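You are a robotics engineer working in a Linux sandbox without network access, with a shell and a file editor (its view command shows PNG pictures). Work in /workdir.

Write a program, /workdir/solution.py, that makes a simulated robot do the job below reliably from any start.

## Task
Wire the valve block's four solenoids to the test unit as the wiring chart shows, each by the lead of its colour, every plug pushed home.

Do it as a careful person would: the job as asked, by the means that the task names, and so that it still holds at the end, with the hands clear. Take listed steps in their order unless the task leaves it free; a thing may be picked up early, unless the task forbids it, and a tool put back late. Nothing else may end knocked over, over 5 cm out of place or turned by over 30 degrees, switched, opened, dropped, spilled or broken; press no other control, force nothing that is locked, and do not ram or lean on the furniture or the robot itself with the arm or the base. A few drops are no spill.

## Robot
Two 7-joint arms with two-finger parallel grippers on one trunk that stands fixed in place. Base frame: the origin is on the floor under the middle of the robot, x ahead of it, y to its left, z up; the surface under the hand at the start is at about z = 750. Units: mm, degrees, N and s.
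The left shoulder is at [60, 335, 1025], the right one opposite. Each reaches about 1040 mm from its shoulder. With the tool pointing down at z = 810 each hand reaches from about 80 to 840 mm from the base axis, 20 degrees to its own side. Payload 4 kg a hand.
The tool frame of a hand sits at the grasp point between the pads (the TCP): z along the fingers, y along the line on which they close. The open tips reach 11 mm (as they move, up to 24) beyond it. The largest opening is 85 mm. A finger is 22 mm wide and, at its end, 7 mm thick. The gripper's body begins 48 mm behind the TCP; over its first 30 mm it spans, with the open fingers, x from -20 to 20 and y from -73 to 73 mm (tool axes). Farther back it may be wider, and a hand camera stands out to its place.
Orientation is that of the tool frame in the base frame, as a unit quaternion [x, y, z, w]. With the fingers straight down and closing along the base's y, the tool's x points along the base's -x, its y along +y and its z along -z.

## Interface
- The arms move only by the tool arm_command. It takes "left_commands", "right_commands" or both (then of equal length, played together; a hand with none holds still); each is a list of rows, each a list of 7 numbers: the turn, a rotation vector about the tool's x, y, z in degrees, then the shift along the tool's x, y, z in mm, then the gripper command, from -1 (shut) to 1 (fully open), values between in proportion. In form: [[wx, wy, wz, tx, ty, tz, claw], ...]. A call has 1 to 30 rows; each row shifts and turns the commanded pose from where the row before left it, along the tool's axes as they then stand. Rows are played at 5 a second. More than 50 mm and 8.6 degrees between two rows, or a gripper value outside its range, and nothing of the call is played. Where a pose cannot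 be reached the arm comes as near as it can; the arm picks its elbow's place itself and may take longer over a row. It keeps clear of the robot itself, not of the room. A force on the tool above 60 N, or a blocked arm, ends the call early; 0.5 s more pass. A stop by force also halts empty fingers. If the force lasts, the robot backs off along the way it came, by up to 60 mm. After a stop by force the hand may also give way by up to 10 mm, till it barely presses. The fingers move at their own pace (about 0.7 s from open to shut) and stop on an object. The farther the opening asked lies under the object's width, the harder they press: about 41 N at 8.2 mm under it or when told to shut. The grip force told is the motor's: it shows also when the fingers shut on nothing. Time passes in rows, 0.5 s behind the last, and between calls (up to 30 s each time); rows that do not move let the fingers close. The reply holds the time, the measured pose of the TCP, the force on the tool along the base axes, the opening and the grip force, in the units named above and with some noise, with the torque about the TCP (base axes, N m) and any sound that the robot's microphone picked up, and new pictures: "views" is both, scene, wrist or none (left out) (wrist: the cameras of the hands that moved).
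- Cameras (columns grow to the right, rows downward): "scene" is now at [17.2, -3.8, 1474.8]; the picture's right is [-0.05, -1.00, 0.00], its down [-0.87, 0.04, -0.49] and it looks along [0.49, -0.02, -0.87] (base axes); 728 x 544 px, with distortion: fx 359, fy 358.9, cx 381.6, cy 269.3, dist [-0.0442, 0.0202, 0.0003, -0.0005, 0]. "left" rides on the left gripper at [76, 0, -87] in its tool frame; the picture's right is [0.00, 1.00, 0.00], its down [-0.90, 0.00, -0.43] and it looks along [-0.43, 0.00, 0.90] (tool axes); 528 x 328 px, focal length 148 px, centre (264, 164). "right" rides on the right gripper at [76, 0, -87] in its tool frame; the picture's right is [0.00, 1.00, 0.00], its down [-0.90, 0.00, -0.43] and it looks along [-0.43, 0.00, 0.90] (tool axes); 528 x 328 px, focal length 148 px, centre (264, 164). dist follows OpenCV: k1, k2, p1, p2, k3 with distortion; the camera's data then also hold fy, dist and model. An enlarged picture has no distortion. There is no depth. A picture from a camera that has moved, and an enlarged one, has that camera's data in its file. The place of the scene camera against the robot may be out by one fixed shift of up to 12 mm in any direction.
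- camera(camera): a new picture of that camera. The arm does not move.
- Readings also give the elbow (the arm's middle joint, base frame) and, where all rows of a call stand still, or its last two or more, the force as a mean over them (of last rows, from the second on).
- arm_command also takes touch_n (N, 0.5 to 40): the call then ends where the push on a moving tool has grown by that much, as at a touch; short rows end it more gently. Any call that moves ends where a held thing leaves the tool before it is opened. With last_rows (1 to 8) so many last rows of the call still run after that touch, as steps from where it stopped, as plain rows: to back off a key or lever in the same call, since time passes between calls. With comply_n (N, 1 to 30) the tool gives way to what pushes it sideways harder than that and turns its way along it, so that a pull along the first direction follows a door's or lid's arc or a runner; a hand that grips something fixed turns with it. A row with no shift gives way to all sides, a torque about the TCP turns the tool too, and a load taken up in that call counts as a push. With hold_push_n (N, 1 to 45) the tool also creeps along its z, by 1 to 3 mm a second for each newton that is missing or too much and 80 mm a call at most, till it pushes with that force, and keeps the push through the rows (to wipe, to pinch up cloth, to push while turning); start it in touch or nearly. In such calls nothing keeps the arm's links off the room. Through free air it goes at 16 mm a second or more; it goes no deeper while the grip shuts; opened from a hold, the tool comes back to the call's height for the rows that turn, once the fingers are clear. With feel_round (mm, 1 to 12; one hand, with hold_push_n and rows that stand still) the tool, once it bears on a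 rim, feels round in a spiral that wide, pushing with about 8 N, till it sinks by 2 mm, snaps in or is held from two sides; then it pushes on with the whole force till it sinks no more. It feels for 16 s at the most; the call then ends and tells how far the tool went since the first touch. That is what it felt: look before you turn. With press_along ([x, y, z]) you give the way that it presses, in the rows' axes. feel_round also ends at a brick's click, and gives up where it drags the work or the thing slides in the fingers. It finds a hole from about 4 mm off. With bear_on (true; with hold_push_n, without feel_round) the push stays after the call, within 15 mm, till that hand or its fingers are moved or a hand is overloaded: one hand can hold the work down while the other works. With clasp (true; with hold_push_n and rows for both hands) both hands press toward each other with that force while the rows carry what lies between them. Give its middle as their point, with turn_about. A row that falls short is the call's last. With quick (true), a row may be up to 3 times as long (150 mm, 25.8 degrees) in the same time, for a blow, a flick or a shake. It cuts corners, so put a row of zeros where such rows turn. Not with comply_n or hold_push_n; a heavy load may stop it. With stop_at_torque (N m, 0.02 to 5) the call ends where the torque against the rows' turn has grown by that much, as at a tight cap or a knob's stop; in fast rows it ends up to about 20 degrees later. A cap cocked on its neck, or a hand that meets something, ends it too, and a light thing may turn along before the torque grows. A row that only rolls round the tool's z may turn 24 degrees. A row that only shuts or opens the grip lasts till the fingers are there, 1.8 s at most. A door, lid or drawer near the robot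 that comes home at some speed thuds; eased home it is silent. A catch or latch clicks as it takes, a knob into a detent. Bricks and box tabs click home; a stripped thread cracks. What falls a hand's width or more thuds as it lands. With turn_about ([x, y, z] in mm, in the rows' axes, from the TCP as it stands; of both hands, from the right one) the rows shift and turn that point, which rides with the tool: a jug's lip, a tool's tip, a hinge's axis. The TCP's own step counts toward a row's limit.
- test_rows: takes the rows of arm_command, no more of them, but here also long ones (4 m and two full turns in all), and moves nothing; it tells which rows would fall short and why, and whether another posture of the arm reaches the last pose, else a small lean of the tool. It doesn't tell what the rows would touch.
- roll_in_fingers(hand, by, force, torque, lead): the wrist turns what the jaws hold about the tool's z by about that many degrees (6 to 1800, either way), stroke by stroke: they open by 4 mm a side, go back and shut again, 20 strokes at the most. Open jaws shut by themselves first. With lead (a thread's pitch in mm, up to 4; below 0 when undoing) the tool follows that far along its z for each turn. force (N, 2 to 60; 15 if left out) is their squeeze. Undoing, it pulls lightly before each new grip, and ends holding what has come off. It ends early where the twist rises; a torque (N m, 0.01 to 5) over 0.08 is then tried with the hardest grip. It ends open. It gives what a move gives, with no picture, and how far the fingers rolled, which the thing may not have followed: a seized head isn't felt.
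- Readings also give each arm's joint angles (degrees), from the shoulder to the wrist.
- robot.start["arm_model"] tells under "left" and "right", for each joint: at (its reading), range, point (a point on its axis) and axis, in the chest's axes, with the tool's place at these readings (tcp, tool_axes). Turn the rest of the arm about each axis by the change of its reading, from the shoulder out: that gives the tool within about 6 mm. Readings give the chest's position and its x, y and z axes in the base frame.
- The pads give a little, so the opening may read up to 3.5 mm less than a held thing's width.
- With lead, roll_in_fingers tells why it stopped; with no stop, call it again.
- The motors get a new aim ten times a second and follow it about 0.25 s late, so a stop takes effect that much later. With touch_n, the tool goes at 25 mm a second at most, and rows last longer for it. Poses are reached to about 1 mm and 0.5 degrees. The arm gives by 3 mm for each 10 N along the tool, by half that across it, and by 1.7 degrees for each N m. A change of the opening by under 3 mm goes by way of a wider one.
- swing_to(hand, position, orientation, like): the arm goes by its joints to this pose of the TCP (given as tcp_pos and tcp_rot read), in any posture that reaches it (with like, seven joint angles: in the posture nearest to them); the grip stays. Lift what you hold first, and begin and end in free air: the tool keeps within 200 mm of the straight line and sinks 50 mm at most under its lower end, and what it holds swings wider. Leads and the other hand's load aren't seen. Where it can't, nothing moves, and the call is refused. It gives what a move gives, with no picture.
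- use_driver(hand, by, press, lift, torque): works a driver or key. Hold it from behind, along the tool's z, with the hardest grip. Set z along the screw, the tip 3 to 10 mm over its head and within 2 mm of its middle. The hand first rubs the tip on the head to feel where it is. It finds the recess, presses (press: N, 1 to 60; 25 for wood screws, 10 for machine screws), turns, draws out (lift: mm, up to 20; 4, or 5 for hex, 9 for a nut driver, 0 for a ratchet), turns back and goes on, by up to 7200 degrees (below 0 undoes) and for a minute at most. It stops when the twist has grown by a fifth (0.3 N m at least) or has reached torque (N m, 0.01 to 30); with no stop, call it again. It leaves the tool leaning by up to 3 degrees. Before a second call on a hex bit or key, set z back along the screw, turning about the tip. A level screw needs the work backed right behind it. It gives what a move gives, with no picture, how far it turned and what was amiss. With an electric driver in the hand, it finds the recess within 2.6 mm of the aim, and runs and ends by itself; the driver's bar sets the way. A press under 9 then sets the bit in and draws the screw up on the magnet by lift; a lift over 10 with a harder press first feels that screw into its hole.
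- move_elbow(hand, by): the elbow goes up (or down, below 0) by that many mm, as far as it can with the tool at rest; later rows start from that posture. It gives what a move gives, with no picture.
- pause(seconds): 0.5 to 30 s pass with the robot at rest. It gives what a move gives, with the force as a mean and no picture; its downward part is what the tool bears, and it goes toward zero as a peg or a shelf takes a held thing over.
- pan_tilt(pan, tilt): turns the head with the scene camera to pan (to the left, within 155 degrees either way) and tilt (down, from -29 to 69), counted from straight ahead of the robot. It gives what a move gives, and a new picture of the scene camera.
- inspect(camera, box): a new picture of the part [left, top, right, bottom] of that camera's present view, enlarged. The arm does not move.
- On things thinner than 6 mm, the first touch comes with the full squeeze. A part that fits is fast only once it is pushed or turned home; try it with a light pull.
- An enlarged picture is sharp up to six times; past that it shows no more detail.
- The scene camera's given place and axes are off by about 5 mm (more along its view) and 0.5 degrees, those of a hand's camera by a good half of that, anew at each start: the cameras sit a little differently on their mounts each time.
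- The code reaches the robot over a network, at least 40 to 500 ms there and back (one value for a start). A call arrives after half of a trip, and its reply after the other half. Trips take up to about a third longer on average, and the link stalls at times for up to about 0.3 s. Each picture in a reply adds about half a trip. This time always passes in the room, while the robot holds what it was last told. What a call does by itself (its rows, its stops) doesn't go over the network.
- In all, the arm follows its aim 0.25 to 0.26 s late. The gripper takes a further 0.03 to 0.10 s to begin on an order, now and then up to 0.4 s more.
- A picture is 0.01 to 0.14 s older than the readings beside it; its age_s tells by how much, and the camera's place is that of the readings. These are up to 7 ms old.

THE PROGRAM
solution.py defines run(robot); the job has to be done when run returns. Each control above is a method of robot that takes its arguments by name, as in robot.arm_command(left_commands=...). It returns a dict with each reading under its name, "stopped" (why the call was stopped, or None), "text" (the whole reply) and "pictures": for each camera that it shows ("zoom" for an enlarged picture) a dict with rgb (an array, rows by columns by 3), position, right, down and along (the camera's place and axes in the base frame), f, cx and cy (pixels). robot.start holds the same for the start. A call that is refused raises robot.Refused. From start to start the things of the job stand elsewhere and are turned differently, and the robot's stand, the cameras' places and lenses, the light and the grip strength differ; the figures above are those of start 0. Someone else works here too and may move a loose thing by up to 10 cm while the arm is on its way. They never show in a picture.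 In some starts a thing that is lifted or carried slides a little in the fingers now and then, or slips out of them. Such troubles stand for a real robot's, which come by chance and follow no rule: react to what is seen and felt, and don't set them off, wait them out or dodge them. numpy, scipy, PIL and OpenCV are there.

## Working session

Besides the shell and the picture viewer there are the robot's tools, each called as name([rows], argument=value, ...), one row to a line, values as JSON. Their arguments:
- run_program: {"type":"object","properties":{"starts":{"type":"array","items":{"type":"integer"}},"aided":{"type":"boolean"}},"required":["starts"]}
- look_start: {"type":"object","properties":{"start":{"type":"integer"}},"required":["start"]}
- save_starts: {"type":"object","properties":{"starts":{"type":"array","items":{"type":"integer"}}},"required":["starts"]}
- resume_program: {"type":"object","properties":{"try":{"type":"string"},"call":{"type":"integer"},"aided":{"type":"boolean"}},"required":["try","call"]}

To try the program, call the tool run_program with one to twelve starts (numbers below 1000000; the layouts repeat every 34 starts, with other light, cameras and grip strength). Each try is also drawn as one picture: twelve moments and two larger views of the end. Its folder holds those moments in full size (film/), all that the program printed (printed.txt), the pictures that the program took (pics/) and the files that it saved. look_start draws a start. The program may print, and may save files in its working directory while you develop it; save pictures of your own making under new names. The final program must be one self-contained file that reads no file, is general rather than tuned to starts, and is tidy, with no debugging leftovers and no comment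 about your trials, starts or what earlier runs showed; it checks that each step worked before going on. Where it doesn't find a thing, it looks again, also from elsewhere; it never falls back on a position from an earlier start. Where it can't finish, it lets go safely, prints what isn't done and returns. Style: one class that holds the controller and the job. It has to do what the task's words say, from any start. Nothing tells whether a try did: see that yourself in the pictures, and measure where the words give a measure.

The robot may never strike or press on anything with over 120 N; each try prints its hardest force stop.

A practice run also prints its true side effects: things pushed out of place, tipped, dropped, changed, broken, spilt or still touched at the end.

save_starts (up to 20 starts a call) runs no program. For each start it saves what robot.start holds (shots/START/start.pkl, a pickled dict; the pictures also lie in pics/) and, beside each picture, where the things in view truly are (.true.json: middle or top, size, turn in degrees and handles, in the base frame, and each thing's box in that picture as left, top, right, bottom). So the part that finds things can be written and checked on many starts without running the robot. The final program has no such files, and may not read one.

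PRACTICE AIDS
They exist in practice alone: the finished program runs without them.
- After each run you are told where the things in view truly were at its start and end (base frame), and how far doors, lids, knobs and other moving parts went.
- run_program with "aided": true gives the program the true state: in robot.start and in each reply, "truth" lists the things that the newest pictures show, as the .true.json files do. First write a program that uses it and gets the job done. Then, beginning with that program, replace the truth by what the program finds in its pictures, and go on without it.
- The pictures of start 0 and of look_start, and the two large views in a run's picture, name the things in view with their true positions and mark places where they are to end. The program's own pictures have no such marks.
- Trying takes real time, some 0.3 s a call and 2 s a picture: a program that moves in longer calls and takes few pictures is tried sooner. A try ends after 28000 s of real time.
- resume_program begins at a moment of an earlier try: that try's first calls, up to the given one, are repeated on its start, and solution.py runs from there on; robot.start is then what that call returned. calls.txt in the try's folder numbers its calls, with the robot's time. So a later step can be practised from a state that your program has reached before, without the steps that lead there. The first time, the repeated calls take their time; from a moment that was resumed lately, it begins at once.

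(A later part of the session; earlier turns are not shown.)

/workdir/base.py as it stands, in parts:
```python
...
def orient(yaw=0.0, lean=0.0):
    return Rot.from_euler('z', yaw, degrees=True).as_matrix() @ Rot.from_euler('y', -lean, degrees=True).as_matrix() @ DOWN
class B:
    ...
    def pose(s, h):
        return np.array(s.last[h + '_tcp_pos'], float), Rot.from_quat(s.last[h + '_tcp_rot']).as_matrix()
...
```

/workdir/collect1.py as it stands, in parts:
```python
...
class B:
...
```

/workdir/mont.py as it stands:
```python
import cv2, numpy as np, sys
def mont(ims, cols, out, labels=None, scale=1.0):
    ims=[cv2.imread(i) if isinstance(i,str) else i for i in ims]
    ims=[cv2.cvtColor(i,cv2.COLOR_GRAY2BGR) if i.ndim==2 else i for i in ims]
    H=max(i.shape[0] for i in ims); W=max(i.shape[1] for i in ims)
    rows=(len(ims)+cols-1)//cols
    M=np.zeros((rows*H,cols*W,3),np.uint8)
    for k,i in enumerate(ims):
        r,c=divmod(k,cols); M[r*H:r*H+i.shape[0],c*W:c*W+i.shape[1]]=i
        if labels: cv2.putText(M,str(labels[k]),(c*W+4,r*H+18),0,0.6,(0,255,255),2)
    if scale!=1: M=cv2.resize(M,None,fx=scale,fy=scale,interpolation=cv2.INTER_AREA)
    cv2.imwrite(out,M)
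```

View /workdir/v/a.png

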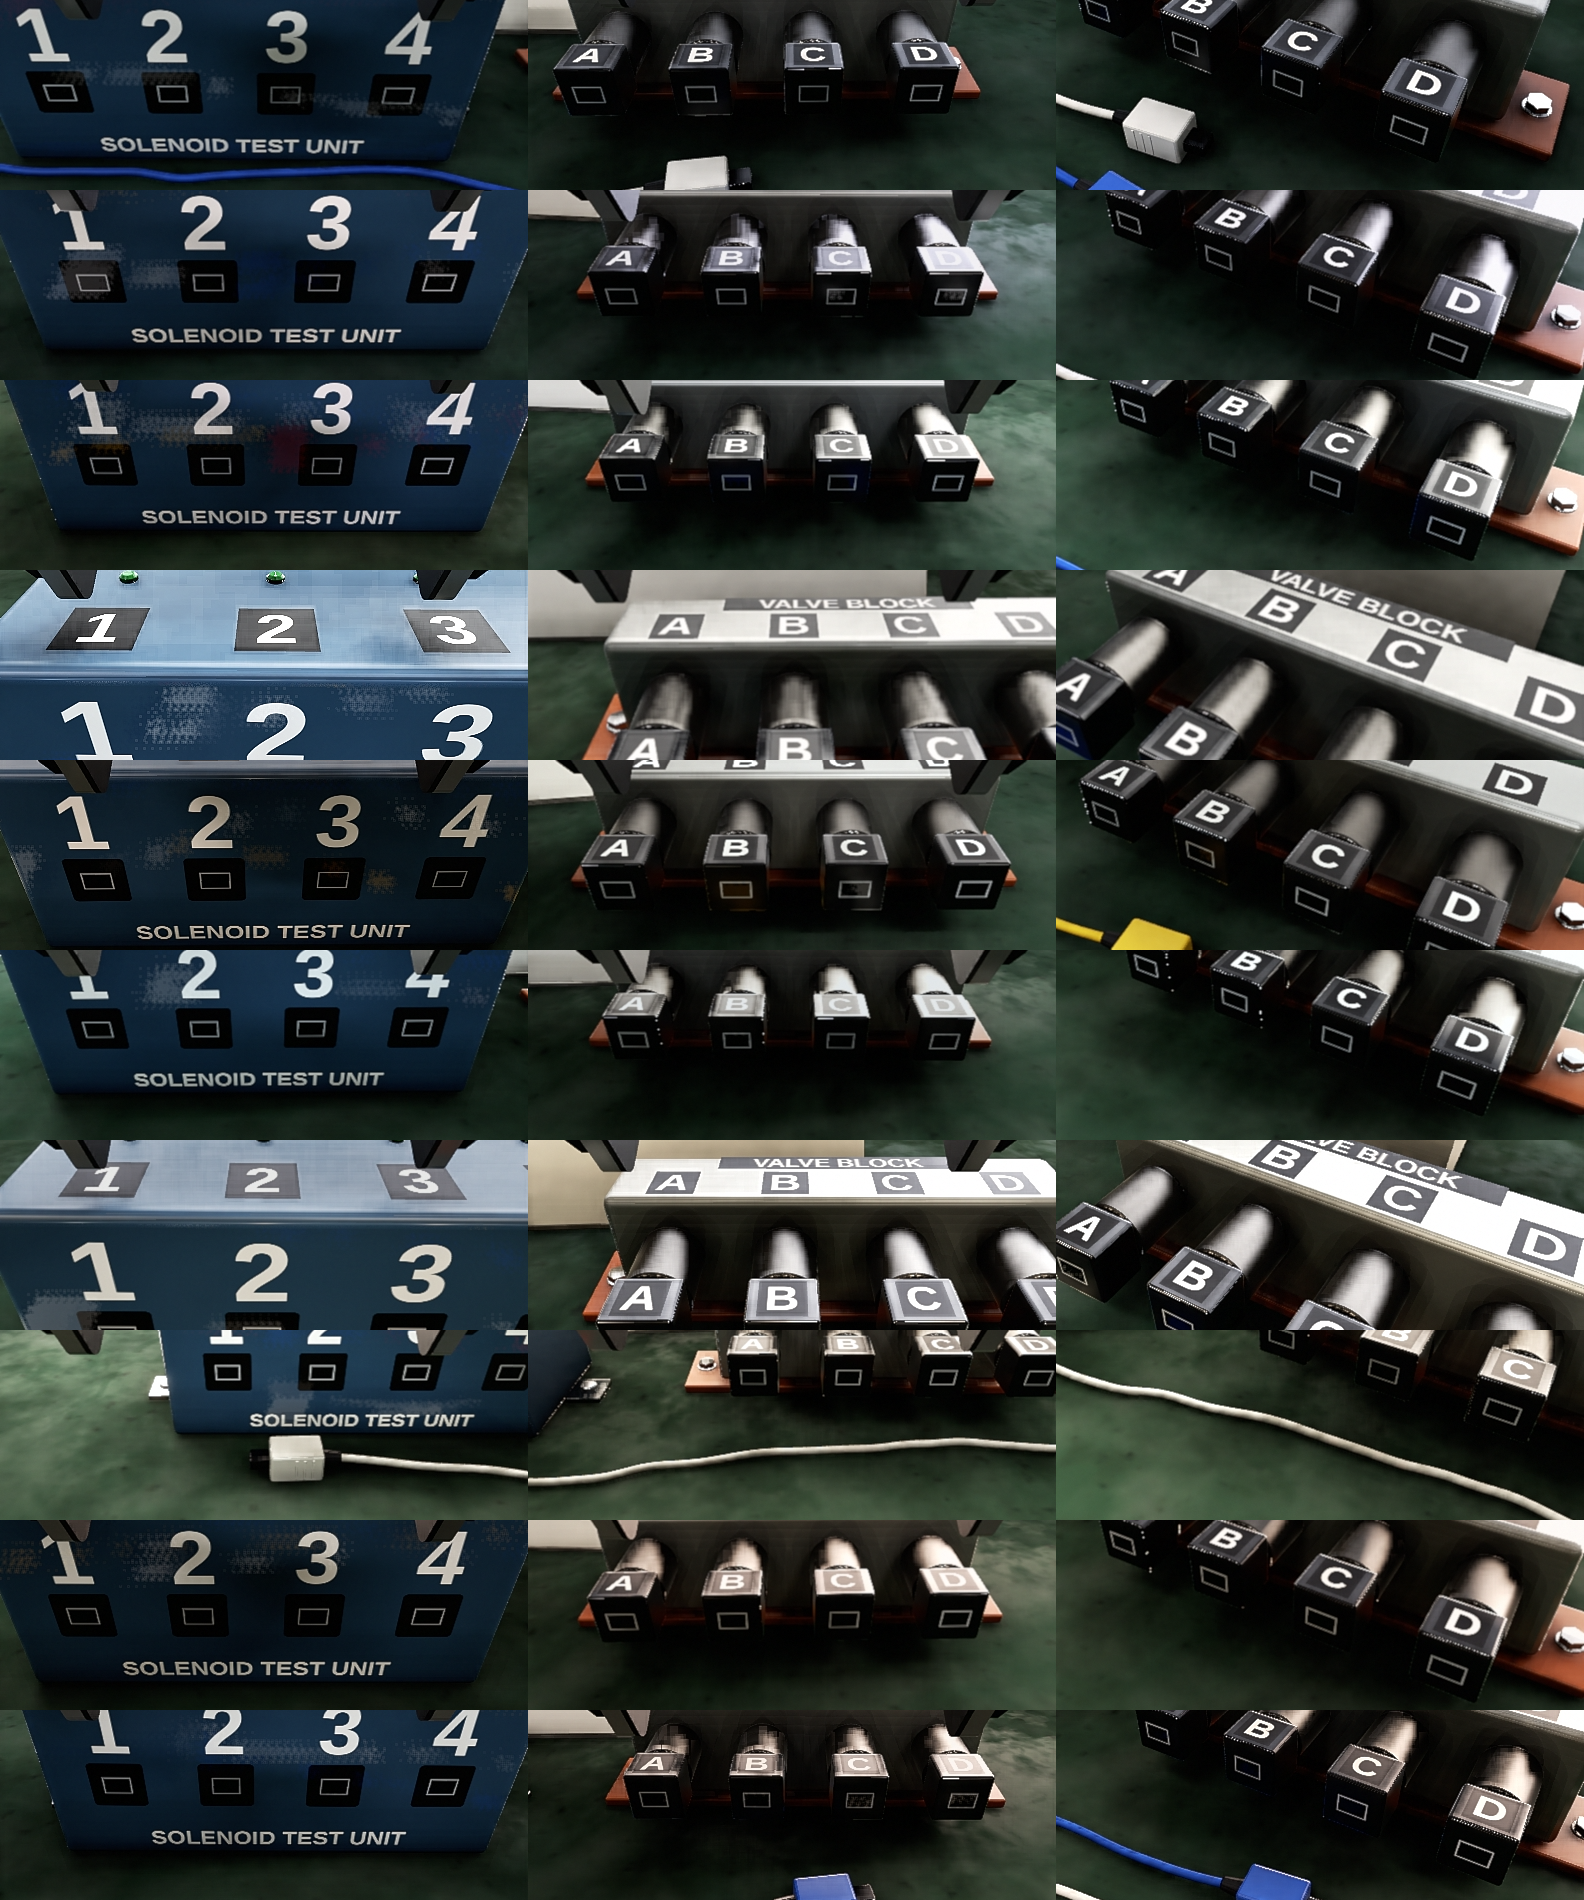

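View /workdir/v/b.png

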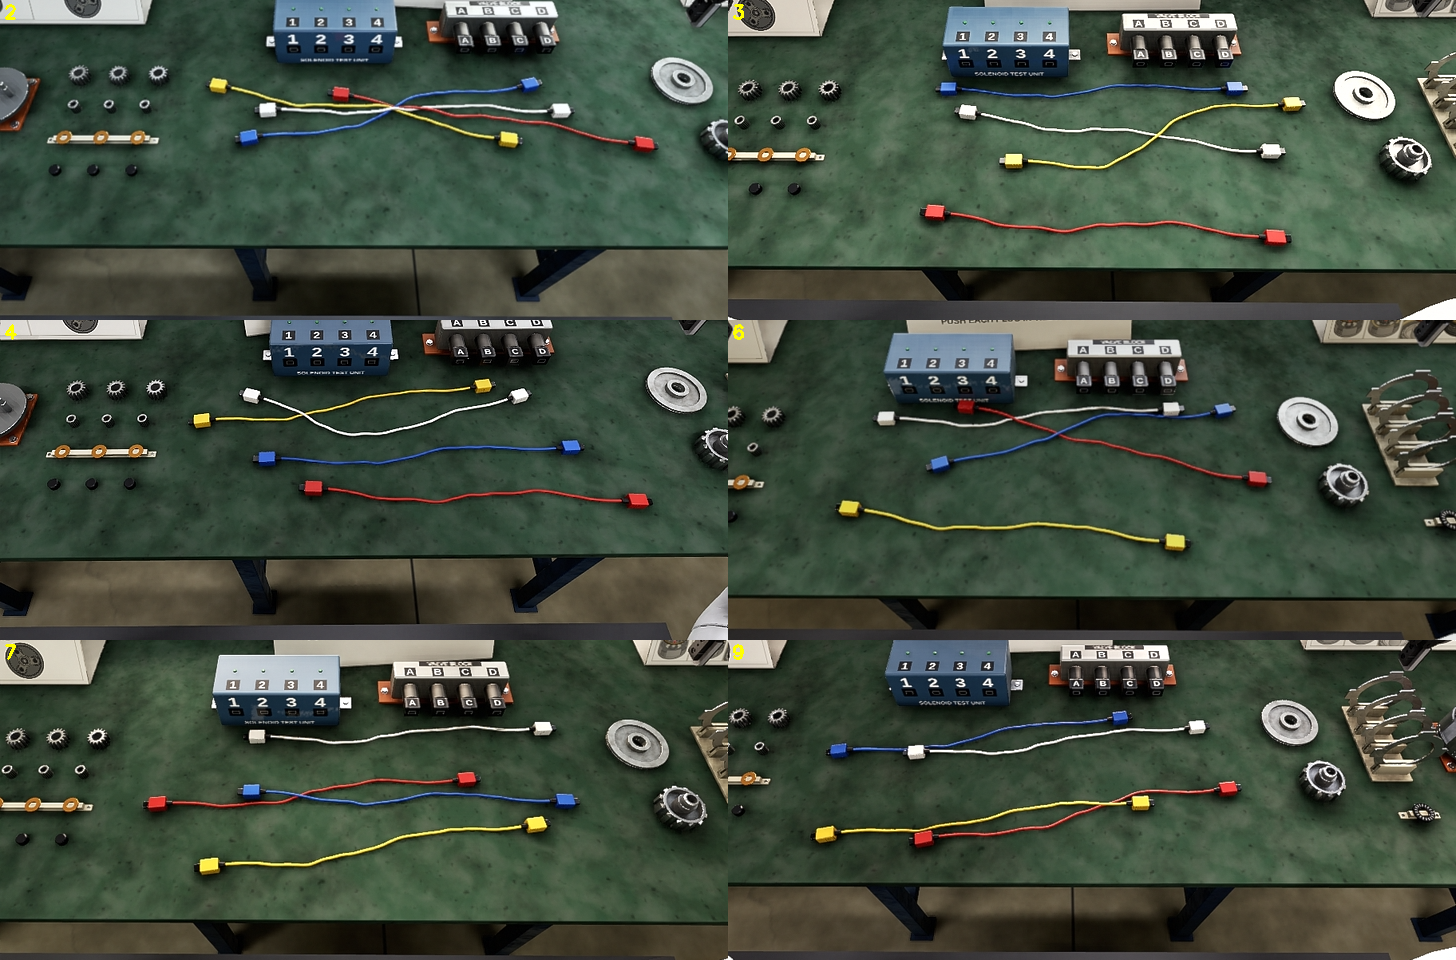

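```bash
cd /workdir && python3 -c "
from mont import *
mont([cv2.imread(f'runs/005_start{s}/units.png')[60:470] for s in (1,3,4,6)],2,'v/b.png',labels=(1,3,4,6))
"
```

```text
(no output)
```

View /workdir/v/b.png

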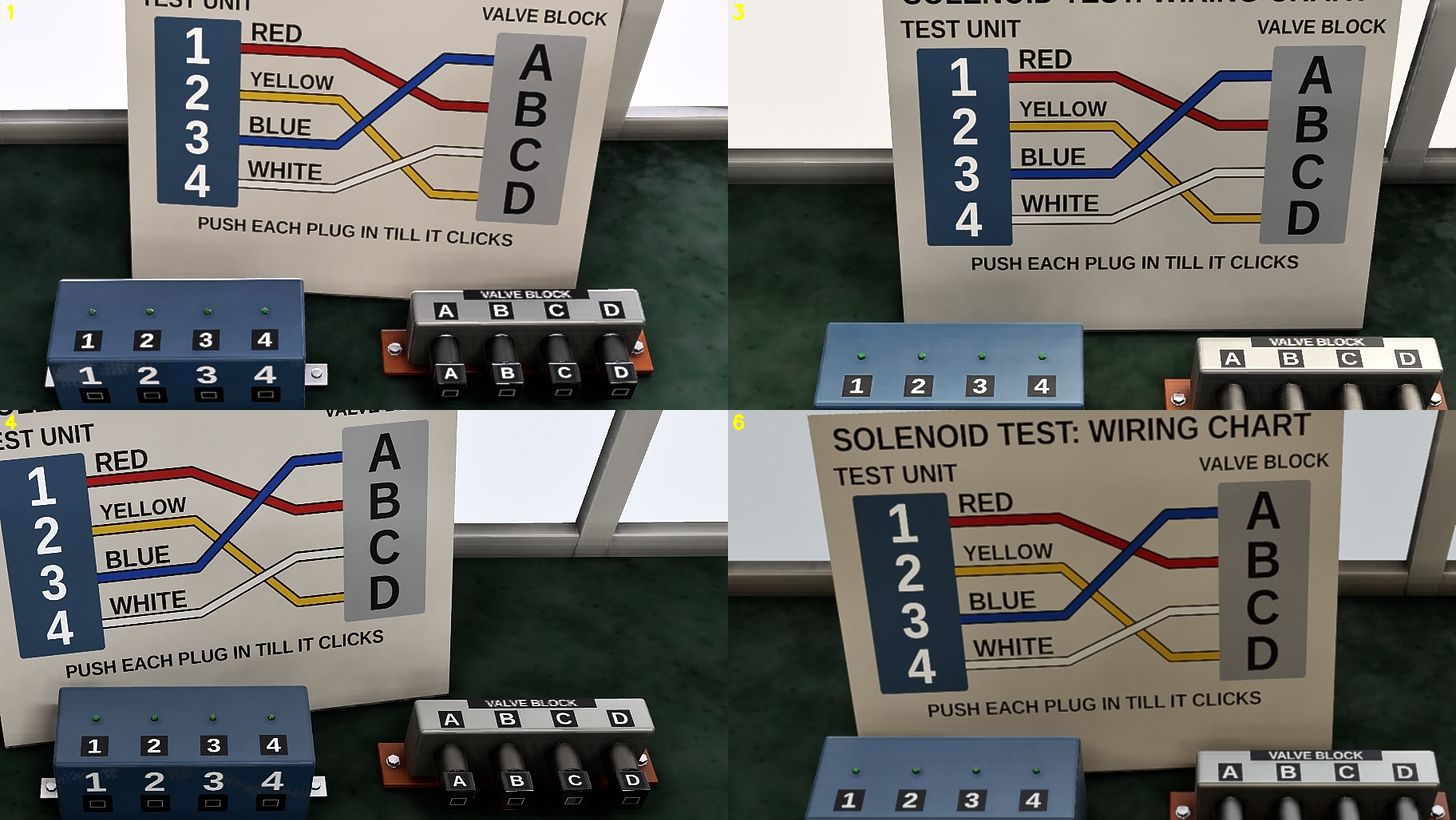

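```bash
cd /workdir && cat > dev_rim.py <<'EOF'
import numpy as np, cv2, pickle, time
from scipy.spatial.transform import Rotation as Rot
from scipy.optimize import least_squares
from mont import mont
def load(p): return pickle.load(open(p,'rb'))
PITCH=48.; RIM=(5.8,3.9)
def project(pic,P):
    d=np.asarray(P,float)-pic['position']; z=d@pic['along']
    return np.stack([pic['cx']-.5+pic['f']*(d@pic['right'])/z, pic['cy']-.5+pic['f']*(d@pic['down'])/z],-1)
def sample(pic,img,P,fill=np.nan):
    q=project(pic,P).astype(np.float32)
    return cv2.remap(img,q[...,0],q[...,1],cv2.INTER_LINEAR,borderMode=cv2.BORDER_CONSTANT,borderValue=(fill,)*3)
def shade(pic): return np.log(pic['rgb'].astype(np.float32).min(2)*.5+pic['rgb'].astype(np.float32).mean(2)*.5+20)
def rim_score(pic,P,across,gap):
    g=shade(pic); a,b=RIM; up=np.array([0,0,1.])
    def mean(offs): return np.mean([sample(pic,g,P+u*across+v*up) for u,v in offs],0)
    sides=[]
    for s in (-1,1):
        sides.append([mean([(u,s*(b+k*gap)) for u in (-3.5,0,3.5)]) for k in (-1,0,1)])
        sides.append([mean([(s*(a+k*gap),v) for v in (-1.5,1.5)]) for k in (-1,0,1)])
    r=np.array([m-np.maximum(i,o) for i,m,o in sides])
    return np.nan_to_num((r.min(0)+r.mean(0))/2,nan=-1)
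def rows(pics,xs,ys,z,gap,n):
    X,Y=np.meshgrid(xs,ys,indexing='ij'); P=np.stack([X,Y,np.full_like(X,z)],-1); step=xs[1]-xs[0]
    S=np.max([rim_score(p,P,np.array([0,1.,0]),gap) for p in pics],0).astype(np.float32)
    D=cv2.dilate(S,np.ones((3,5)) if step>=1 else np.ones((5,7)))
    best=np.full(S.shape,-9.); turn=np.zeros(S.shape)
    for yaw in np.radians(np.arange(-12,12.1,1)):
        T=[]
        for k in (1.5,.5,-.5,-1.5):
            M=np.float32([[1,0,k*PITCH*np.cos(yaw)/step],[0,1,-k*PITCH*np.sin(yaw)/step]])
            T.append(cv2.warpAffine(D,M,S.shape[::-1],flags=cv2.INTER_NEAREST|cv2.WARP_INVERSE_MAP,borderValue=-1))
        T=np.sort(T,0); t=(2*T[0]+2*T[1]+T[2]+T[3])/6-abs(yaw)*.05
        turn[t>best]=yaw; best=np.maximum(best,t)
    best=cv2.GaussianBlur(best,(0,0),.8); out=[]
    for _ in range(n):
        i=np.unravel_index(best.argmax(),best.shape); out.append((round(best[i],2),P[i],round(np.degrees(turn[i]))))
        best[(abs(X-X[i])<8)&(abs(Y-Y[i])<160)]=-9
    return out,S
if __name__=='__main__':
  for s in range(10):
    D=f'runs/005_start{s}/'
    t=time.time()
    o,S=rows([load(D+'benchL.pkl'),load(D+'benchR.pkl')],np.arange(400,720,1.),np.arange(-500,400,1.),794.5,2.8,4)
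    print(s,round(750/load(D+'benchL.pkl')['f'],2),[(float(a),b[:2].tolist(),c) for a,b,c in o],round(time.time()-t,1))
EOF
python3 dev_rim.py
```

```text
0 0.71 [(1.12, [536.0, 79.0], 0), (0.85, [534.0, -223.0], 0), (0.25, [548.0, 127.0], -9), (0.25, [527.0, -17.0], -6)] 2.1
1 0.72 [(1.1, [533.0, 91.0], 0), (1.06, [535.0, -206.0], 0), (0.23, [522.0, 90.0], -9), (0.21, [544.0, 138.0], -9)] 2.1
2 0.69 [(1.16, [584.0, -14.0], 0), (0.96, [583.0, -318.0], 0), (0.24, [574.0, -61.0], -7), (0.22, [595.0, -62.0], 9)] 2.1
3 0.68 [(1.22, [550.0, -221.0], 0), (1.18, [550.0, 81.0], 0), (0.28, [562.0, 129.0], -9), (0.24, [541.0, -126.0], 8)] 2.2
4 0.68 [(1.05, [600.0, -8.0], 0), (0.85, [603.0, -314.0], 0), (0.23, [589.0, 38.0], 8), (0.23, [611.0, -5.0], 10)] 2.1
5 0.72 [(1.29, [522.0, 40.0], 0), (1.21, [524.0, -259.0], 0), (0.27, [533.0, 40.0], -9), (0.26, [515.0, -258.0], -6)] 2.1
6 0.69 [(0.86, [536.0, 177.0], 0), (0.84, [537.0, -123.0], 0), (0.2, [528.0, -122.0], -6), (0.2, [526.0, 178.0], -9)] 1.6
7 0.75 [(1.14, [531.0, -220.0], 0), (0.97, [532.0, 82.0], 0), (0.23, [523.0, 82.0], -6), (0.23, [523.0, -123.0], 7)] 1.7
8 0.71 [(1.19, [536.0, -206.0], 0), (0.99, [536.0, 91.0], 0), (0.25, [547.0, -206.0], -9), (0.22, [547.0, 138.0], -9)] 1.7
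9 0.7 [(1.29, [575.0, 186.0], 0), (1.22, [575.0, -109.0], 0), (0.26, [566.0, 233.0], 6), (0.26, [586.0, -108.0], -9)] 1.8
```

```bash
cd /workdir && cat > dev_cal.py <<'EOF'
from dev_rim import *
UP=np.array([0,0,1.])
def rim_template():
    u,v=np.meshgrid(np.arange(-8.5,8.51,.1),np.arange(-6.5,6.51,.1))
    d=np.maximum(abs(u)-RIM[0],abs(v)-RIM[1])
    return np.exp(-.5*(d/.5)**2).astype(np.float32)
T=rim_template()
def refine(pic,c,across,reach=3.):
    us=np.arange(-8.5-reach,8.51+reach,.1); vs=np.arange(-6.5-reach,6.51+reach,.1)
    u,v=np.meshgrid(us,vs)
    patch=sample(pic,shade(pic),c+u[...,None]*across+v[...,None]*UP)
    if np.isnan(patch).any(): return None
    r=cv2.matchTemplate(patch,T,cv2.TM_CCOEFF_NORMED)
    j,i=np.unravel_index(r.argmax(),r.shape)
    if r.max()<.5: return None
    return project(pic,c+across*(i*.1-reach)+UP*(j*.1-reach)),r.max(),patch[j:j+T.shape[0],i:i+T.shape[1]]
def corrected(pic,d):
    A=np.column_stack([pic['right'],pic['down'],pic['along']]); B=A@Rot.from_rotvec(np.radians(d[3:6])).as_matrix()
    return dict(pic,position=pic['position']+A@d[:3],right=B[:,0],down=B[:,1],along=B[:,2])
def sockets(r):
    a=np.array([-np.sin(r[3]),np.cos(r[3]),0]); return np.array([r[:3]+a*k*(r[4] if len(r)>4 else PITCH) for k in (1.5,.5,-.5,-1.5)]),a
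if __name__=='__main__':
  patches=[]
  for s in range(10):
    D=f'runs/005_start{s}/'
    o,S=rows([load(D+'benchL.pkl'),load(D+'benchR.pkl')],np.arange(480,640,1.),np.arange(-450,320,1.),794.5,2.8,2)
    o.sort(key=lambda t:-t[1][1])
    for h,(sc,c,_),z in zip(('left','right'),o,(792,797)):
        obs=[]
        for i in range(5):
            p=load(D+f'{h}{i}.pkl')
            r,_=rows([p],c[0]+np.arange(-30,30,.5),c[1]+np.arange(-105,105,.5),z,2.2,1)
            if r[0][0]<.4: continue
            P,a=sockets(np.r_[r[0][1],np.radians(r[0][2])])
            for k in range(4):
                m=refine(p,P[k],a)
                if m: obs.append((p,k,m[0],m[1],i)); patches.append(m[2])
            c0=r[0][1]
        if len(obs)<8: print(s,h,'few',len(obs)); continue
        def res(x):
            P,a=sockets(x[:5])
            e=[(project(corrected(p,x[5:]),P[k])-q)*np.linalg.norm(P[k]-p['position'])/p['f'] for p,k,q,_,_ in obs]
            return np.r_[np.ravel(e)/.12,x[5:8]/3,x[8:11]/.3]
        f=least_squares(res,np.r_[c0,0,48,np.zeros(6)],loss='soft_l1')
        cov=np.linalg.inv(f.jac.T@f.jac)
        print(s,h,len(obs),'ncc',round(min(o[3] for o in obs),2),'c',f.x[:3].round(2),'yaw',np.degrees(f.x[3]).round(2),'pitch',f.x[4].round(2),'d',f.x[5:].round(2),'rms',(np.sqrt(np.mean(f.fun[:-6]**2))*.12).round(3),'sd',np.sqrt(np.diag(cov))[:3].round(2),'scene off',(c-f.x[:3]).round(1))
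  m=np.mean(patches,0); print(m[60:70].mean(0)[15:42].argmax()*.1+1.5-8.5, m[60:70].mean(0)[130:].argmax()*.1+13-8.5, m[:,75:95].mean(1)[:60].argmax()*.1-6.5, m[:,75:95].mean(1)[70:].argmax()*.1+7-6.5)
EOF
python3 dev_cal.py
```

```text
0 left 20 ncc 0.83 c [534.57  91.28 790.6 ] yaw -0.02 pitch 47.89 d [-1.51 -0.82  0.09  0.3   0.06 -0.33] rms 0.1 sd [0.14 0.19 0.32] scene off [  1.4 -12.3   3.9]
0 right 20 ncc 0.82 c [ 534.53 -209.78  791.97] yaw 0.3 pitch 48.01 d [ 0.2  -4.71  1.05  0.04  0.27 -0.04] rms 0.072 sd [0.1  0.17 0.35] scene off [ -0.5 -13.2   2.5]
1 left 20 ncc 0.75 c [535.42  90.61 791.6 ] yaw 0.01 pitch 48.21 d [ 1.24  0.25  4.71 -0.19  0.13 -0.23] rms 0.101 sd [0.12 0.14 0.31] scene off [-2.4  0.4  2.9]
1 right 17 ncc 0.53 c [ 535.01 -209.62  791.  ] yaw 0.23 pitch 48.5 d [-1.22  1.8  -2.16 -0.14  0.35 -0.32] rms 0.291 sd [0.12 0.17 0.37] scene off [-0.   3.6  3.5]
2 left 20 ncc 0.91 c [585.64  -9.36 790.23] yaw -0.11 pitch 47.92 d [ 2.38 -3.92 -1.3  -0.32  0.16 -0.27] rms 0.084 sd [0.12 0.14 0.32] scene off [-1.6 -4.6  4.3]
2 right 8 ncc 0.84 c [ 584.81 -309.65  792.8 ] yaw 0.08 pitch 46.52 d [ 0.92  1.66 -0.77 -0.    0.16  0.05] rms 0.053 sd [0.17 0.28 0.55] scene off [-1.8 -8.3  1.7]
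3 left few 6
3 right few 0
4 left 20 ncc 0.67 c [584.16 -10.94 790.76] yaw -0.06 pitch 47.66 d [ 0.83  1.23 -1.61  0.01 -0.29  0.2 ] rms 0.089 sd [0.14 0.14 0.31] scene off [15.8  2.9  3.7]
4 right 19 ncc 0.8 c [ 585.25 -309.69  791.89] yaw -0.01 pitch 47.71 d [ 1.08  2.68  3.19  0.22 -0.05 -0.05] rms 0.088 sd [0.14 0.13 0.32] scene off [17.7 -4.3  2.6]
5 left 20 ncc 0.91 c [535.46  39.92 791.16] yaw 0.29 pitch 47.98 d [-2.41 -0.21 -1.08 -0.19 -0.02  0.04] rms 0.071 sd [0.12 0.17 0.32] scene off [-13.5   0.1   3.3]
5 right 14 ncc 0.61 c [ 535.24 -258.92  790.46] yaw 0.12 pitch 48.5 d [ 1.52  0.41 -5.05  0.09  0.24 -0.41] rms 0.229 sd [0.19 0.26 0.46] scene off [-11.2  -0.1   4. ]
6 left few 6
6 right few 0
7 left 15 ncc 0.83 c [494.07 131.9  787.79] yaw -14.23 pitch 18.7 d [ 25.38   6.82 111.68   8.79 -11.4    9.74] rms 9.109 sd [1.19 0.34 1.42] scene off [ 37.9 -49.9   6.7]
7 right 15 ncc 0.92 c [ 489.06 -183.62  764.62] yaw -0.55 pitch 38.76 d [ 13.   -21.84  -0.68   7.44  -0.07   0.49] rms 8.848 sd [20.05  2.84 30.45] scene off [ 41.9 -36.4  29.9]
8 left 20 ncc 0.9 c [533.65  90.25 790.98] yaw 0.43 pitch 48.09 d [-4.2   1.37  3.36  0.39  0.38 -0.29] rms 0.125 sd [0.1  0.2  0.36] scene off [2.3 0.7 3.5]
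8 right 20 ncc 0.86 c [ 534.62 -210.63  792.01] yaw 0.34 pitch 48.14 d [-1.29 -0.99  0.2   0.08  0.6   0.21] rms 0.074 sd [0.1  0.14 0.34] scene off [1.4 4.6 2.5]
9 left 20 ncc 0.94 c [584.81 188.9  791.7 ] yaw 0.03 pitch 47.78 d [-1.24 -2.53 -0.1   0.07 -0.2   0.  ] rms 0.074 sd [0.09 0.15 0.33] scene off [-9.8 -2.9  2.8]
9 right 9 ncc 0.5 c [ 585.4  -109.64  793.18] yaw -0.22 pitch 46.38 d [-0.07  0.96 -0.84  0.21  0.31 -0.06] rms 0.194 sd [0.27 0.32 0.53] scene off [-10.4   0.6   1.3]
-5.9 5.9 -3.9 3.9000000000000004
```

```bash
cd /workdir && cat > dev_cal2.py <<'EOF'
from dev_cal import *
import os
OFF={0:(0,0),1:(0,0),2:(50,-100),4:(50,-100),5:(0,-50),8:(0,0),9:(50,100)}
if not os.path.exists('obs.pkl'):
  A={}
  for s,(ox,oy) in OFF.items():
    for h,y in (('left',90),('right',-210)):
        obs=[]; c=np.array([535+ox,y+oy,791.5]); P,a=sockets(np.r_[c,0])
        for i in range(5):
            p=load(f'runs/005_start{s}/{h}{i}.pkl')
            r,_=rows([p],c[0]+np.arange(-15,15,.5),c[1]+np.arange(-90,90,.5),791.5,2.2,1)
            if r[0][0]<.4: continue
            P,a=sockets(np.r_[r[0][1],np.radians(r[0][2])])
            for k in range(4):
                m=refine(p,P[k],a)
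                if m: obs.append(({k_:v for k_,v in p.items() if k_!='rgb'},k,m[0],m[1],i))
        A[s,h]=(c,obs)
  pickle.dump(A,open('obs.pkl','wb'))
A=load('obs.pkl')
for fs,vn in ((1e-5,1e-3),(.02,1e-3),(1e-5,.15),(.02,.15)):
  E=[];print('fs',fs,'view noise',vn)
  for (s,h),(c,obs) in A.items():
    def res(x):
        P,a=sockets(x[:4]); e=[]
        for p,k,q,_,i in obs:
            pc=corrected(p,x[4:10]); pc['f']=p['f']*(1+x[10])
            e.append((project(pc,P[k])-q)*np.linalg.norm(P[k]-p['position'])/p['f']+x[11+2*i:13+2*i])
        return np.r_[np.ravel(e)/.06,x[4:7]/3,x[7:10]/.3,x[10]/fs,x[11:]/vn]
    f=least_squares(res,np.r_[c,0,np.zeros(17)],loss='soft_l1',x_scale='jac')
    E.append(np.r_[f.x[:3]-c,np.degrees(f.x[3])])
    if fs>.01 and vn>.1: print(s,h,len(obs),E[-1].round(2),'f',f.x[10].round(4),'rms',(np.sqrt(np.mean(f.fun[:-17]**2))*.06).round(3),f.x[11:].round(2))
  print(np.mean(E,0).round(2),np.std(E,0).round(2))
EOF
python3 dev_cal2.py
```

```text
fs 1e-05 view noise 0.001
[-0.14  0.11 -0.02  0.13] [0.53 0.65 0.72 0.23]
fs 0.02 view noise 0.001
[-0.15  0.11 -0.02  0.13] [0.53 0.64 0.72 0.23]
fs 1e-05 view noise 0.15
[-0.16  0.06 -0.29  0.01] [0.54 0.6  0.57 0.13]
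fs 0.02 view noise 0.15
0 left 20 [-0.35  1.11 -0.28 -0.07] f -0.0041 rms 0.035 [-0.21 -0.02  0.17 -0.02 -0.05  0.1   0.04 -0.19  0.04  0.02]
0 right 20 [-0.32  0.17  0.5   0.22] f 0.004 rms 0.098 [-0.09  0.1   0.03 -0.03 -0.02  0.02 -0.04 -0.11  0.15  0.02]
1 left 20 [0.36 0.32 0.3  0.01] f 0.0003 rms 0.037 [ 0.08 -0.12 -0.15  0.09  0.22 -0.   -0.07 -0.03  0.02  0.01]
1 right 20 [-0.12  0.29 -0.54 -0.12] f 0.0003 rms 0.036 [-0.26  0.03  0.02 -0.06 -0.05 -0.    0.05 -0.1   0.15  0.22]
2 left 20 [ 0.8   0.69 -0.74 -0.15] f -0.0029 rms 0.027 [-0.05 -0.09 -0.01 -0.1   0.1   0.06 -0.19 -0.    0.07  0.07]
2 right 20 [-0.46  0.33 -0.36  0.07] f -0.0069 rms 0.113 [ 0.01  0.19 -0.06 -0.05 -0.07 -0.18  0.1   0.01  0.    0.06]
4 left 20 [-1.01 -1.02 -1.1  -0.04] f -0.0032 rms 0.033 [ 0.02  0.01  0.01  0.07 -0.03 -0.13  0.11 -0.01 -0.09 -0.02]
4 right 20 [ 0.07  0.01 -0.24 -0.08] f 0.0009 rms 0.036 [ 0.14  0.19 -0.04  0.06 -0.08 -0.06  0.02 -0.18  0.   -0.01]
5 left 20 [ 0.4  -0.44 -0.66  0.19] f -0.003 rms 0.032 [-0.11 -0.06  0.02  0.13 -0.02 -0.06  0.05 -0.18  0.07  0.15]
5 right 20 [ 0.02  0.72 -0.49  0.04] f 0.0033 rms 0.028 [-0.    0.11  0.04 -0.03 -0.01  0.08 -0.03 -0.25  0.01 -0.  ]
8 left 20 [-1.34  0.25 -0.17  0.01] f -0.0016 rms 0.039 [ 0.03 -0.04 -0.03  0.05 -0.14 -0.   -0.03  0.09  0.36 -0.34]
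8 right 20 [-0.43 -0.34  0.37  0.32] f 0.0 rms 0.047 [-0.1   0.01  0.05 -0.   -0.1  -0.05  0.14  0.12 -0.   -0.07]
9 left 20 [-0.28 -0.89 -0.66  0.  ] f 0.0014 rms 0.042 [ 0.04  0.18 -0.06 -0.17 -0.1  -0.16  0.04  0.04  0.04  0.04]
9 right 20 [ 0.33 -0.35  0.55 -0.18] f 0.0002 rms 0.036 [ 0.06  0.18 -0.   -0.   -0.07 -0.11  0.03  0.03 -0.02 -0.03]
[-0.17  0.06 -0.25  0.02] [0.55 0.59 0.49 0.14]
```

```bash
cd /workdir && cat base.py > solution.py; cat >> solution.py <<'EOF'
def run(robot):
    b = B(robot)
    b.grip['left'] = -1
    log = open('log.txt', 'w')
    def show(t, r):
        extra = [l for l in r['text'].split('\n') if not l.startswith(('left', 'right', 'chest', 'head', 'time'))]
        print(t, r['time'], r['left_tcp_pos'], r['left_tcp_rot'][3], r['left_ft_force'], extra, file=log)
    Z = [0,0,0,0,0,0,-1]
    R0 = orient(0, 12)
    def goto(p):
        for k in range(3):
            b.last = robot.arm_command(left_commands=b.rows('left', np.array(p, float), R0, 3) + [Z])
    def step(d, n=1, z=0, quiet=False, **kw):
        R = b.pose('left')[1]
        b.last = robot.arm_command(left_commands=[[0,0,0,*map(float, R.T @ np.array(d, float) / n), -1]]*n + [Z]*z, **kw)
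        if not quiet: show('  ' + str(d), b.last)
    def out():
        for k in range(12):
            step([-5, 0, 0], 2, quiet=True)
            if b.last['left_tcp_pos'][0] < 503: break
    ax = [float(v) for v in R0.T @ [1, 0, 0]]
    for dy, dz in ((0, 0), (0.7, 0), (-0.7, 0), (1.3, 0), (-1.3, 0), (0, 0.7), (0, -0.7), (0, 1.3), (0, -1.3), (0, 2), (0, -2)):
        goto([502, 162 + dy, 811.5 + dz]); show(f'off {dy} {dz}', b.last)
        step([10, 0, 0], 5); step([7, 0, 0], 4)
        step([8, 0, 0], 4, touch_n=15)
        out()
    for dy, dz in ((0, 0), (2.5, 0), (0, 2.5), (-2, -2), (3, -3)):
        goto([502, 162 + dy, 811.5 + dz]); show(f'feel {dy} {dz}', b.last)
        b.last = robot.arm_command(left_commands=[Z] * 10, hold_push_n=20, feel_round=4, press_along=ax); show('  feel', b.last)
        step([0, 0, 0], 2)
        out()
EOF
```

```text
(no output)
```

resume_program(try="003_start0", call=33)

```text
start 0: the program ran to its end; ended at 258 s after 161 calls; force stops 0; side effects: red lead a is still touched; picture: runs/006_start0/film.png
truly, at the start (base frame, mm): red lead middle [328.0, 11.0, 753.0]; red plug middle [368.0, 255.0, 758.0], turned -10.0 degrees; red plug middle [285.0, -232.0, 758.0], turned 175.0 degrees; yellow lead middle [289.0, -21.0, 754.0]; yellow plug middle [238.0, 221.0, 758.0], turned 14.0 degrees; yellow plug middle [350.0, -261.0, 758.0], turned -168.0 degrees; blue lead middle [516.0, 46.0, 753.0]; blue plug middle [540.0, 293.0, 758.0], turned -3.0 degrees; blue plug middle [474.0, -197.0, 758.0], turned 177.0 degrees; white lead middle [484.0, 62.0, 754.0]; white plug middle [464.0, 309.0, 758.0], turned 7.0 degrees; white plug middle [514.0, -184.0, 758.0], turned -172.0 degrees; needle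 bearing middle [435.0, 410.0, 760.0], turned -90.0 degrees; planet pinion middle [500.0, 400.0, 760.0], turned -90.0 degrees; pinion washer middle [375.0, 410.0, 762.0], turned -90.0 degrees; pin cap middle [320.0, 410.0, 755.0], turned -90.0 degrees
truly, at the end (base frame, mm): red lead middle [358.0, 8.0, 761.0]; red plug middle [507.0, 162.0, 792.0], turned -90.0 degrees; red plug middle [286.0, -224.0, 758.0], turned 172.0 degrees; yellow lead middle [291.0, -20.0, 754.0]; yellow plug middle [238.0, 221.0, 758.0], turned 14.0 degrees; yellow plug middle [350.0, -260.0, 758.0], turned -168.0 degrees; blue lead middle [516.0, 46.0, 753.0]; blue plug middle [540.0, 293.0, 758.0], turned -3.0 degrees; blue plug middle [474.0, -197.0, 758.0], turned 177.0 degrees; white lead middle [484.0, 62.0, 754.0]; white plug middle [464.0, 309.0, 758.0], turned 7.0 degrees; white plug middle [514.0, -184.0, 758.0], turned -172.0 degrees; planet pinion middle [500.0, 400.0, 760.0], turned -90.0 degrees; needle bearing middle [435.0, 410.0, 760.0], turned -90.0 degrees; pinion washer middle [375.0, 410.0, 762.0], turned -90.0 degrees; wiring chart middle [761.0, -4.0, 883.0], turned -92.0 degrees
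```

```bash
cd /workdir && sed 's/; the commanded pose now lies.*//; s/the force on the tool changed by as much as was asked/TOUCH/' runs/006_start0/log.txt | cut -c1-330
```

```text
off 0 0 39.1 [502.0, 161.7, 811.3] 0.104 [0.2, -0.6, -0.8] []
  [10, 0, 0] 40.8 [509.4, 161.8, 811.7] 0.102 [-6.8, 0.5, 1.6] []
  [7, 0, 0] 42.3 [514.4, 161.9, 811.7] 0.099 [-9.0, 1.4, 4.4] ['heard: snap']
  [8, 0, 0] 43.7 [516.0, 162.0, 811.8] 0.096 [-22.5, 2.8, 7.6] []
off 0.7 0 53.4 [502.0, 163.4, 811.2] 0.105 [1.1, -0.4, 0.2] []
  [10, 0, 0] 55.0 [509.7, 162.4, 811.7] 0.102 [-5.1, -0.8, 2.7] []
  [7, 0, 0] 56.5 [513.9, 162.6, 811.7] 0.1 [-9.2, -1.4, 3.0] ['heard: snap']
  [8, 0, 0] 57.9 [515.7, 162.3, 812.0] 0.098 [-20.2, 0.0, 6.3] []
off -0.7 0 67.5 [501.6, 161.5, 810.8] 0.105 [-0.5, 0.1, -1.0] []
  [10, 0, 0] 69.2 [509.5, 161.7, 811.6] 0.102 [-4.7, 1.5, 2.1] []
  [7, 0, 0] 70.6 [513.5, 161.9, 811.8] 0.101 [-9.3, 1.4, 5.5] []
  [8, 0, 0] 72.1 [515.8, 161.7, 811.8] 0.098 [-20.8, 1.5, 9.2] ['heard: snap']
off 1.3 0 81.7 [502.6, 163.2, 811.5] 0.104 [-0.3, -0.3, -0.6] []
  [10, 0, 0] 83.4 [509.4, 162.5, 811.8] 0.1 [-6.2, -0.4, 0.3] []
  [7, 0, 0] 84.8 [514.8, 162.4, 811.8] 0.099 [-8.6, -0.1, 2.7] ['heard: snap']
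  [8, 0, 0] 86.3 [515.9, 162.2, 812.2] 0.094 [-23.0, 0.9, 5.5] []
off -1.3 0 95.9 [502.6, 160.4, 811.1] 0.104 [0.0, 1.3, -0.4] []
  [10, 0, 0] 97.6 [509.8, 161.8, 811.4] 0.104 [-6.1, 1.8, 2.3] []
  [7, 0, 0] 99.0 [514.9, 162.0, 811.8] 0.101 [-11.1, 1.0, 3.1] ['heard: snap']
  [8, 0, 0] 100.5 [515.6, 161.7, 811.8] 0.098 [-21.6, 2.3, 7.2] []
off 0 0.7 110.1 [502.4, 161.3, 812.4] 0.105 [-0.7, 0.2, -0.3] []
  [10, 0, 0] 111.8 [509.3, 161.8, 811.7] 0.102 [-5.7, 1.8, 0.2] []
  [7, 0, 0] 113.2 [514.6, 161.7, 811.7] 0.101 [-9.8, 2.1, 5.1] ['heard: snap']
  [8, 0, 0] 114.7 [515.6, 161.6, 811.8] 0.097 [-20.7, 2.5, 5.2] []
off 0 -0.7 124.3 [502.3, 162.1, 811.2] 0.103 [0.6, -0.1, -0.7] []
  [10, 0, 0] 125.9 [509.6, 162.0, 811.6] 0.1 [-6.0, 0.3, 2.5] []
  [7, 0, 0] 127.4 [514.5, 161.8, 811.7] 0.098 [-9.1, 1.2, 3.7] ['heard: snap']
  [8, 0, 0] 128.8 [515.8, 161.9, 812.1] 0.094 [-22.8, 2.8, 8.5] []
off 0 1.3 138.5 [501.9, 161.7, 813.0] 0.105 [-0.8, 0.2, -0.1] []
  [10, 0, 0] 140.2 [509.1, 162.1, 811.7] 0.101 [-3.8, 1.0, -0.3] []
  [7, 0, 0] 141.6 [511.7, 161.8, 812.0] 0.098 [-11.5, 1.0, 1.8] []
  [8, 0, 0] 143.1 [515.8, 161.9, 812.1] 0.096 [-19.8, 1.0, 4.7] ['heard: snap']
off 0 -1.3 152.7 [501.9, 162.6, 809.2] 0.1 [-0.2, -0.3, -0.8] []
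  [10, 0, 0] 154.4 [506.0, 162.2, 808.8] 0.097 [-9.4, 1.5, 1.8] []
  [7, 0, 0] 155.8 [506.6, 161.9, 807.9] 0.09 [-22.1, 0.8, 4.6] []
  [8, 0, 0] 157.3 [507.0, 161.6, 807.6] 0.082 [-35.1, 1.8, 9.3] []
off 0 2 166.9 [502.2, 161.4, 813.3] 0.107 [-0.4, 0.6, 0.3] []
  [10, 0, 0] 168.6 [508.4, 162.0, 812.3] 0.103 [-5.2, 0.4, -2.4] []
  [7, 0, 0] 170.0 [511.7, 161.7, 812.2] 0.099 [-12.2, 1.6, 0.4] []
  [8, 0, 0] 171.5 [515.8, 162.0, 812.1] 0.097 [-19.6, 1.7, 2.1] ['heard: snap']
off 0 -2 181.1 [501.4, 161.6, 810.1] 0.106 [-0.2, 0.1, -0.3] []
  [10, 0, 0] 182.8 [509.2, 161.9, 811.7] 0.105 [-4.5, -0.3, 4.6] []
  [7, 0, 0] 184.2 [514.2, 161.7, 811.6] 0.105 [-9.8, 1.8, 7.0] ['heard: snap']
  [8, 0, 0] 185.7 [515.7, 161.7, 811.8] 0.1 [-20.6, 1.0, 9.6] []
feel 0 0 195.3 [502.2, 161.9, 811.7] 0.104 [0.6, 0.2, -1.0] []
  feel 199.2 [516.2, 162.5, 812.7] 0.081 [-1.6, -0.8, 0.8] ['the left tool went since the first touch: [6.6, 0.1, 1.0]', 'heard: snap', 'stopped in row 10 (left hand): it sank and bears again, or is held from two sides; the commanded pose is now the measured one']
  [0, 0, 0] 200.3 [516.2, 162.4, 812.7] 0.081 [-0.6, 0.7, 0.3] []
feel 2.5 0 207.9 [502.2, 164.2, 811.7] 0.103 [0.3, -0.1, -0.5] []
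  feel 211.6 [516.2, 162.4, 813.0] 0.079 [-1.6, 0.2, 0.7] ['the left tool went since the first touch: [8.6, -0.3, 1.0]', 'heard: snap', 'stopped in row 10 (left hand): it sank and bears again, or is held from two sides; the commanded pose is now the measured one']
  [0, 0, 0] 212.6 [516.2, 162.4, 813.0] 0.079 [-1.3, 0.0, 0.2] []
feel 0 2.5 220.3 [501.8, 161.9, 813.3] 0.106 [-0.9, 0.4, -0.7] []
  feel 224.4 [516.1, 162.0, 813.0] 0.081 [-1.0, -0.8, -0.6] ['the left tool went since the first touch: [6.7, 0.1, 0.9]', 'heard: snap', 'stopped in row 10 (left hand): it sank and bears again, or is held from two sides; the commanded pose is now the measured one']
  [0, 0, 0] 225.4 [516.1, 162.0, 813.0] 0.081 [-1.4, -0.2, 0.1] []
feel -2 -2 232.9 [501.7, 160.0, 809.6] 0.107 [0.2, 0.1, -0.1] []
  feel 239.1 [516.2, 161.9, 813.2] 0.078 [-1.6, -0.6, -0.4] ['the left tool went since the first touch: [10.5, 2.1, 3.6]', 'heard: snap', 'stopped in row 10 (left hand): it sank and bears again, or is held from two sides; the commanded pose is now the measured one']
  [0, 0, 0] 240.1 [516.2, 161.9, 813.2] 0.078 [-1.4, 0.0, -0.2] []
feel 3 -3 247.6 [502.3, 165.1, 808.0] 0.108 [-0.2, -0.7, -1.0] []
  feel 253.4 [516.1, 161.8, 812.5] 0.089 [-1.0, 0.1, 0.0] ['the left tool went since the first touch: [10.2, -2.8, 4.6]', 'heard: snap', 'stopped in row 10 (left hand): it sank and bears again, or is held from two sides; the commanded pose is now the measured one']
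  [0, 0, 0] 254.5 [516.1, 161.8, 812.5] 0.089 [-0.6, -0.4, -0.1] []
```

```bash
cd /workdir && cat > dev_col.py <<'EOF'
from dev_rim import *
import json
for s in range(10):
    D=f'runs/005_start{s}/'
    pics=[load(D+'benchL.pkl'),load(D+'benchR.pkl')]
    tr=[t for t in json.load(open(f'shots/{s}/pics/000_scene.true.json'))['things'] if 'plug' in t['name']]
    out=[];ims=[]
    for t in tr[::2]:
        c=np.array(t['centre']); 
        X,Y=np.meshgrid(np.arange(-35,35,.5),np.arange(-45,45,.5),indexing='ij'); P=np.stack([X+c[0],Y+c[1],X*0+758],-1)
        for p in pics:
            im=sample(p,p['rgb'].astype(np.float32),P)
            if not np.isnan(im).any(): break
        im=np.nan_to_num(im); tab=np.median(im.reshape(-1,3),0)
        d=np.linalg.norm(im-tab,axis=2)*(im.max(2)>tab.max()); d=cv2.GaussianBlur(d.astype(np.float32),(0,0),8)
        i=np.unravel_index(d.argmax(),d.shape); col=im[i]
        h=cv2.cvtColor(np.float32([[col,tab]])/255,cv2.COLOR_RGB2HSV)[0]
        out.append(f"{t['name'][0]} h{h[0,0]:.0f} s{h[0,1]:.2f} v{h[0,2]:.2f}")
    print(s,' | '.join(out),f"table h{h[1,0]:.0f} s{h[1,1]:.2f} v{h[1,2]:.2f}")
EOF
python3 dev_col.py; python3 -c "
from mont import *
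mont([cv2.imread(f'runs/005_start{s}/{n}.png')[:480] for s,n in ((2,'benchL'),(6,'benchL'),(9,'benchL'),(1,'benchR'))],2,'v/b.png',labels=(2,6,9,1))"
```

```text
0 r h1 s0.75 v0.97 | y h57 s0.68 v1.00 | b h220 s0.65 v0.95 | w h0 s0.00 v1.00 table h138 s0.28 v0.31
1 r h1 s0.79 v0.89 | y h51 s0.70 v1.00 | b h223 s0.72 v0.85 | w h300 s0.00 v1.00 table h149 s0.30 v0.23
2 r h181 s0.02 v0.86 | y h55 s0.63 v0.98 | b h217 s0.70 v0.90 | w h192 s0.02 v1.00 table h138 s0.31 v0.28
3 r h4 s0.56 v1.00 | y h60 s0.23 v1.00 | b h72 s0.01 v1.00 | w h69 s0.01 v1.00 table h123 s0.23 v0.44
4 r h0 s0.71 v0.83 | y h51 s0.68 v0.96 | b h222 s0.70 v0.83 | w h32 s0.00 v0.97 table h132 s0.28 v0.22
5 r h2 s0.74 v0.97 | y h57 s0.60 v0.99 | b h215 s0.68 v0.92 | w h338 s0.02 v1.00 table h120 s0.24 v0.30
6 r h52 s0.10 v0.53 | y h57 s0.67 v0.90 | b h216 s0.57 v0.85 | w h164 s0.02 v0.91 table h130 s0.27 v0.28
7 r h3 s0.76 v0.97 | y h58 s0.65 v1.00 | b h214 s0.61 v0.95 | w h39 s0.08 v0.97 table h128 s0.22 v0.19
8 r h2 s0.77 v0.99 | y h59 s0.64 v1.00 | b h217 s0.68 v0.93 | w h300 s0.00 v1.00 table h107 s0.26 v0.29
9 r h2 s0.77 v0.89 | y h51 s0.74 v1.00 | b h221 s0.72 v0.80 | w h57 s0.02 v1.00 table h118 s0.25 v0.24
```

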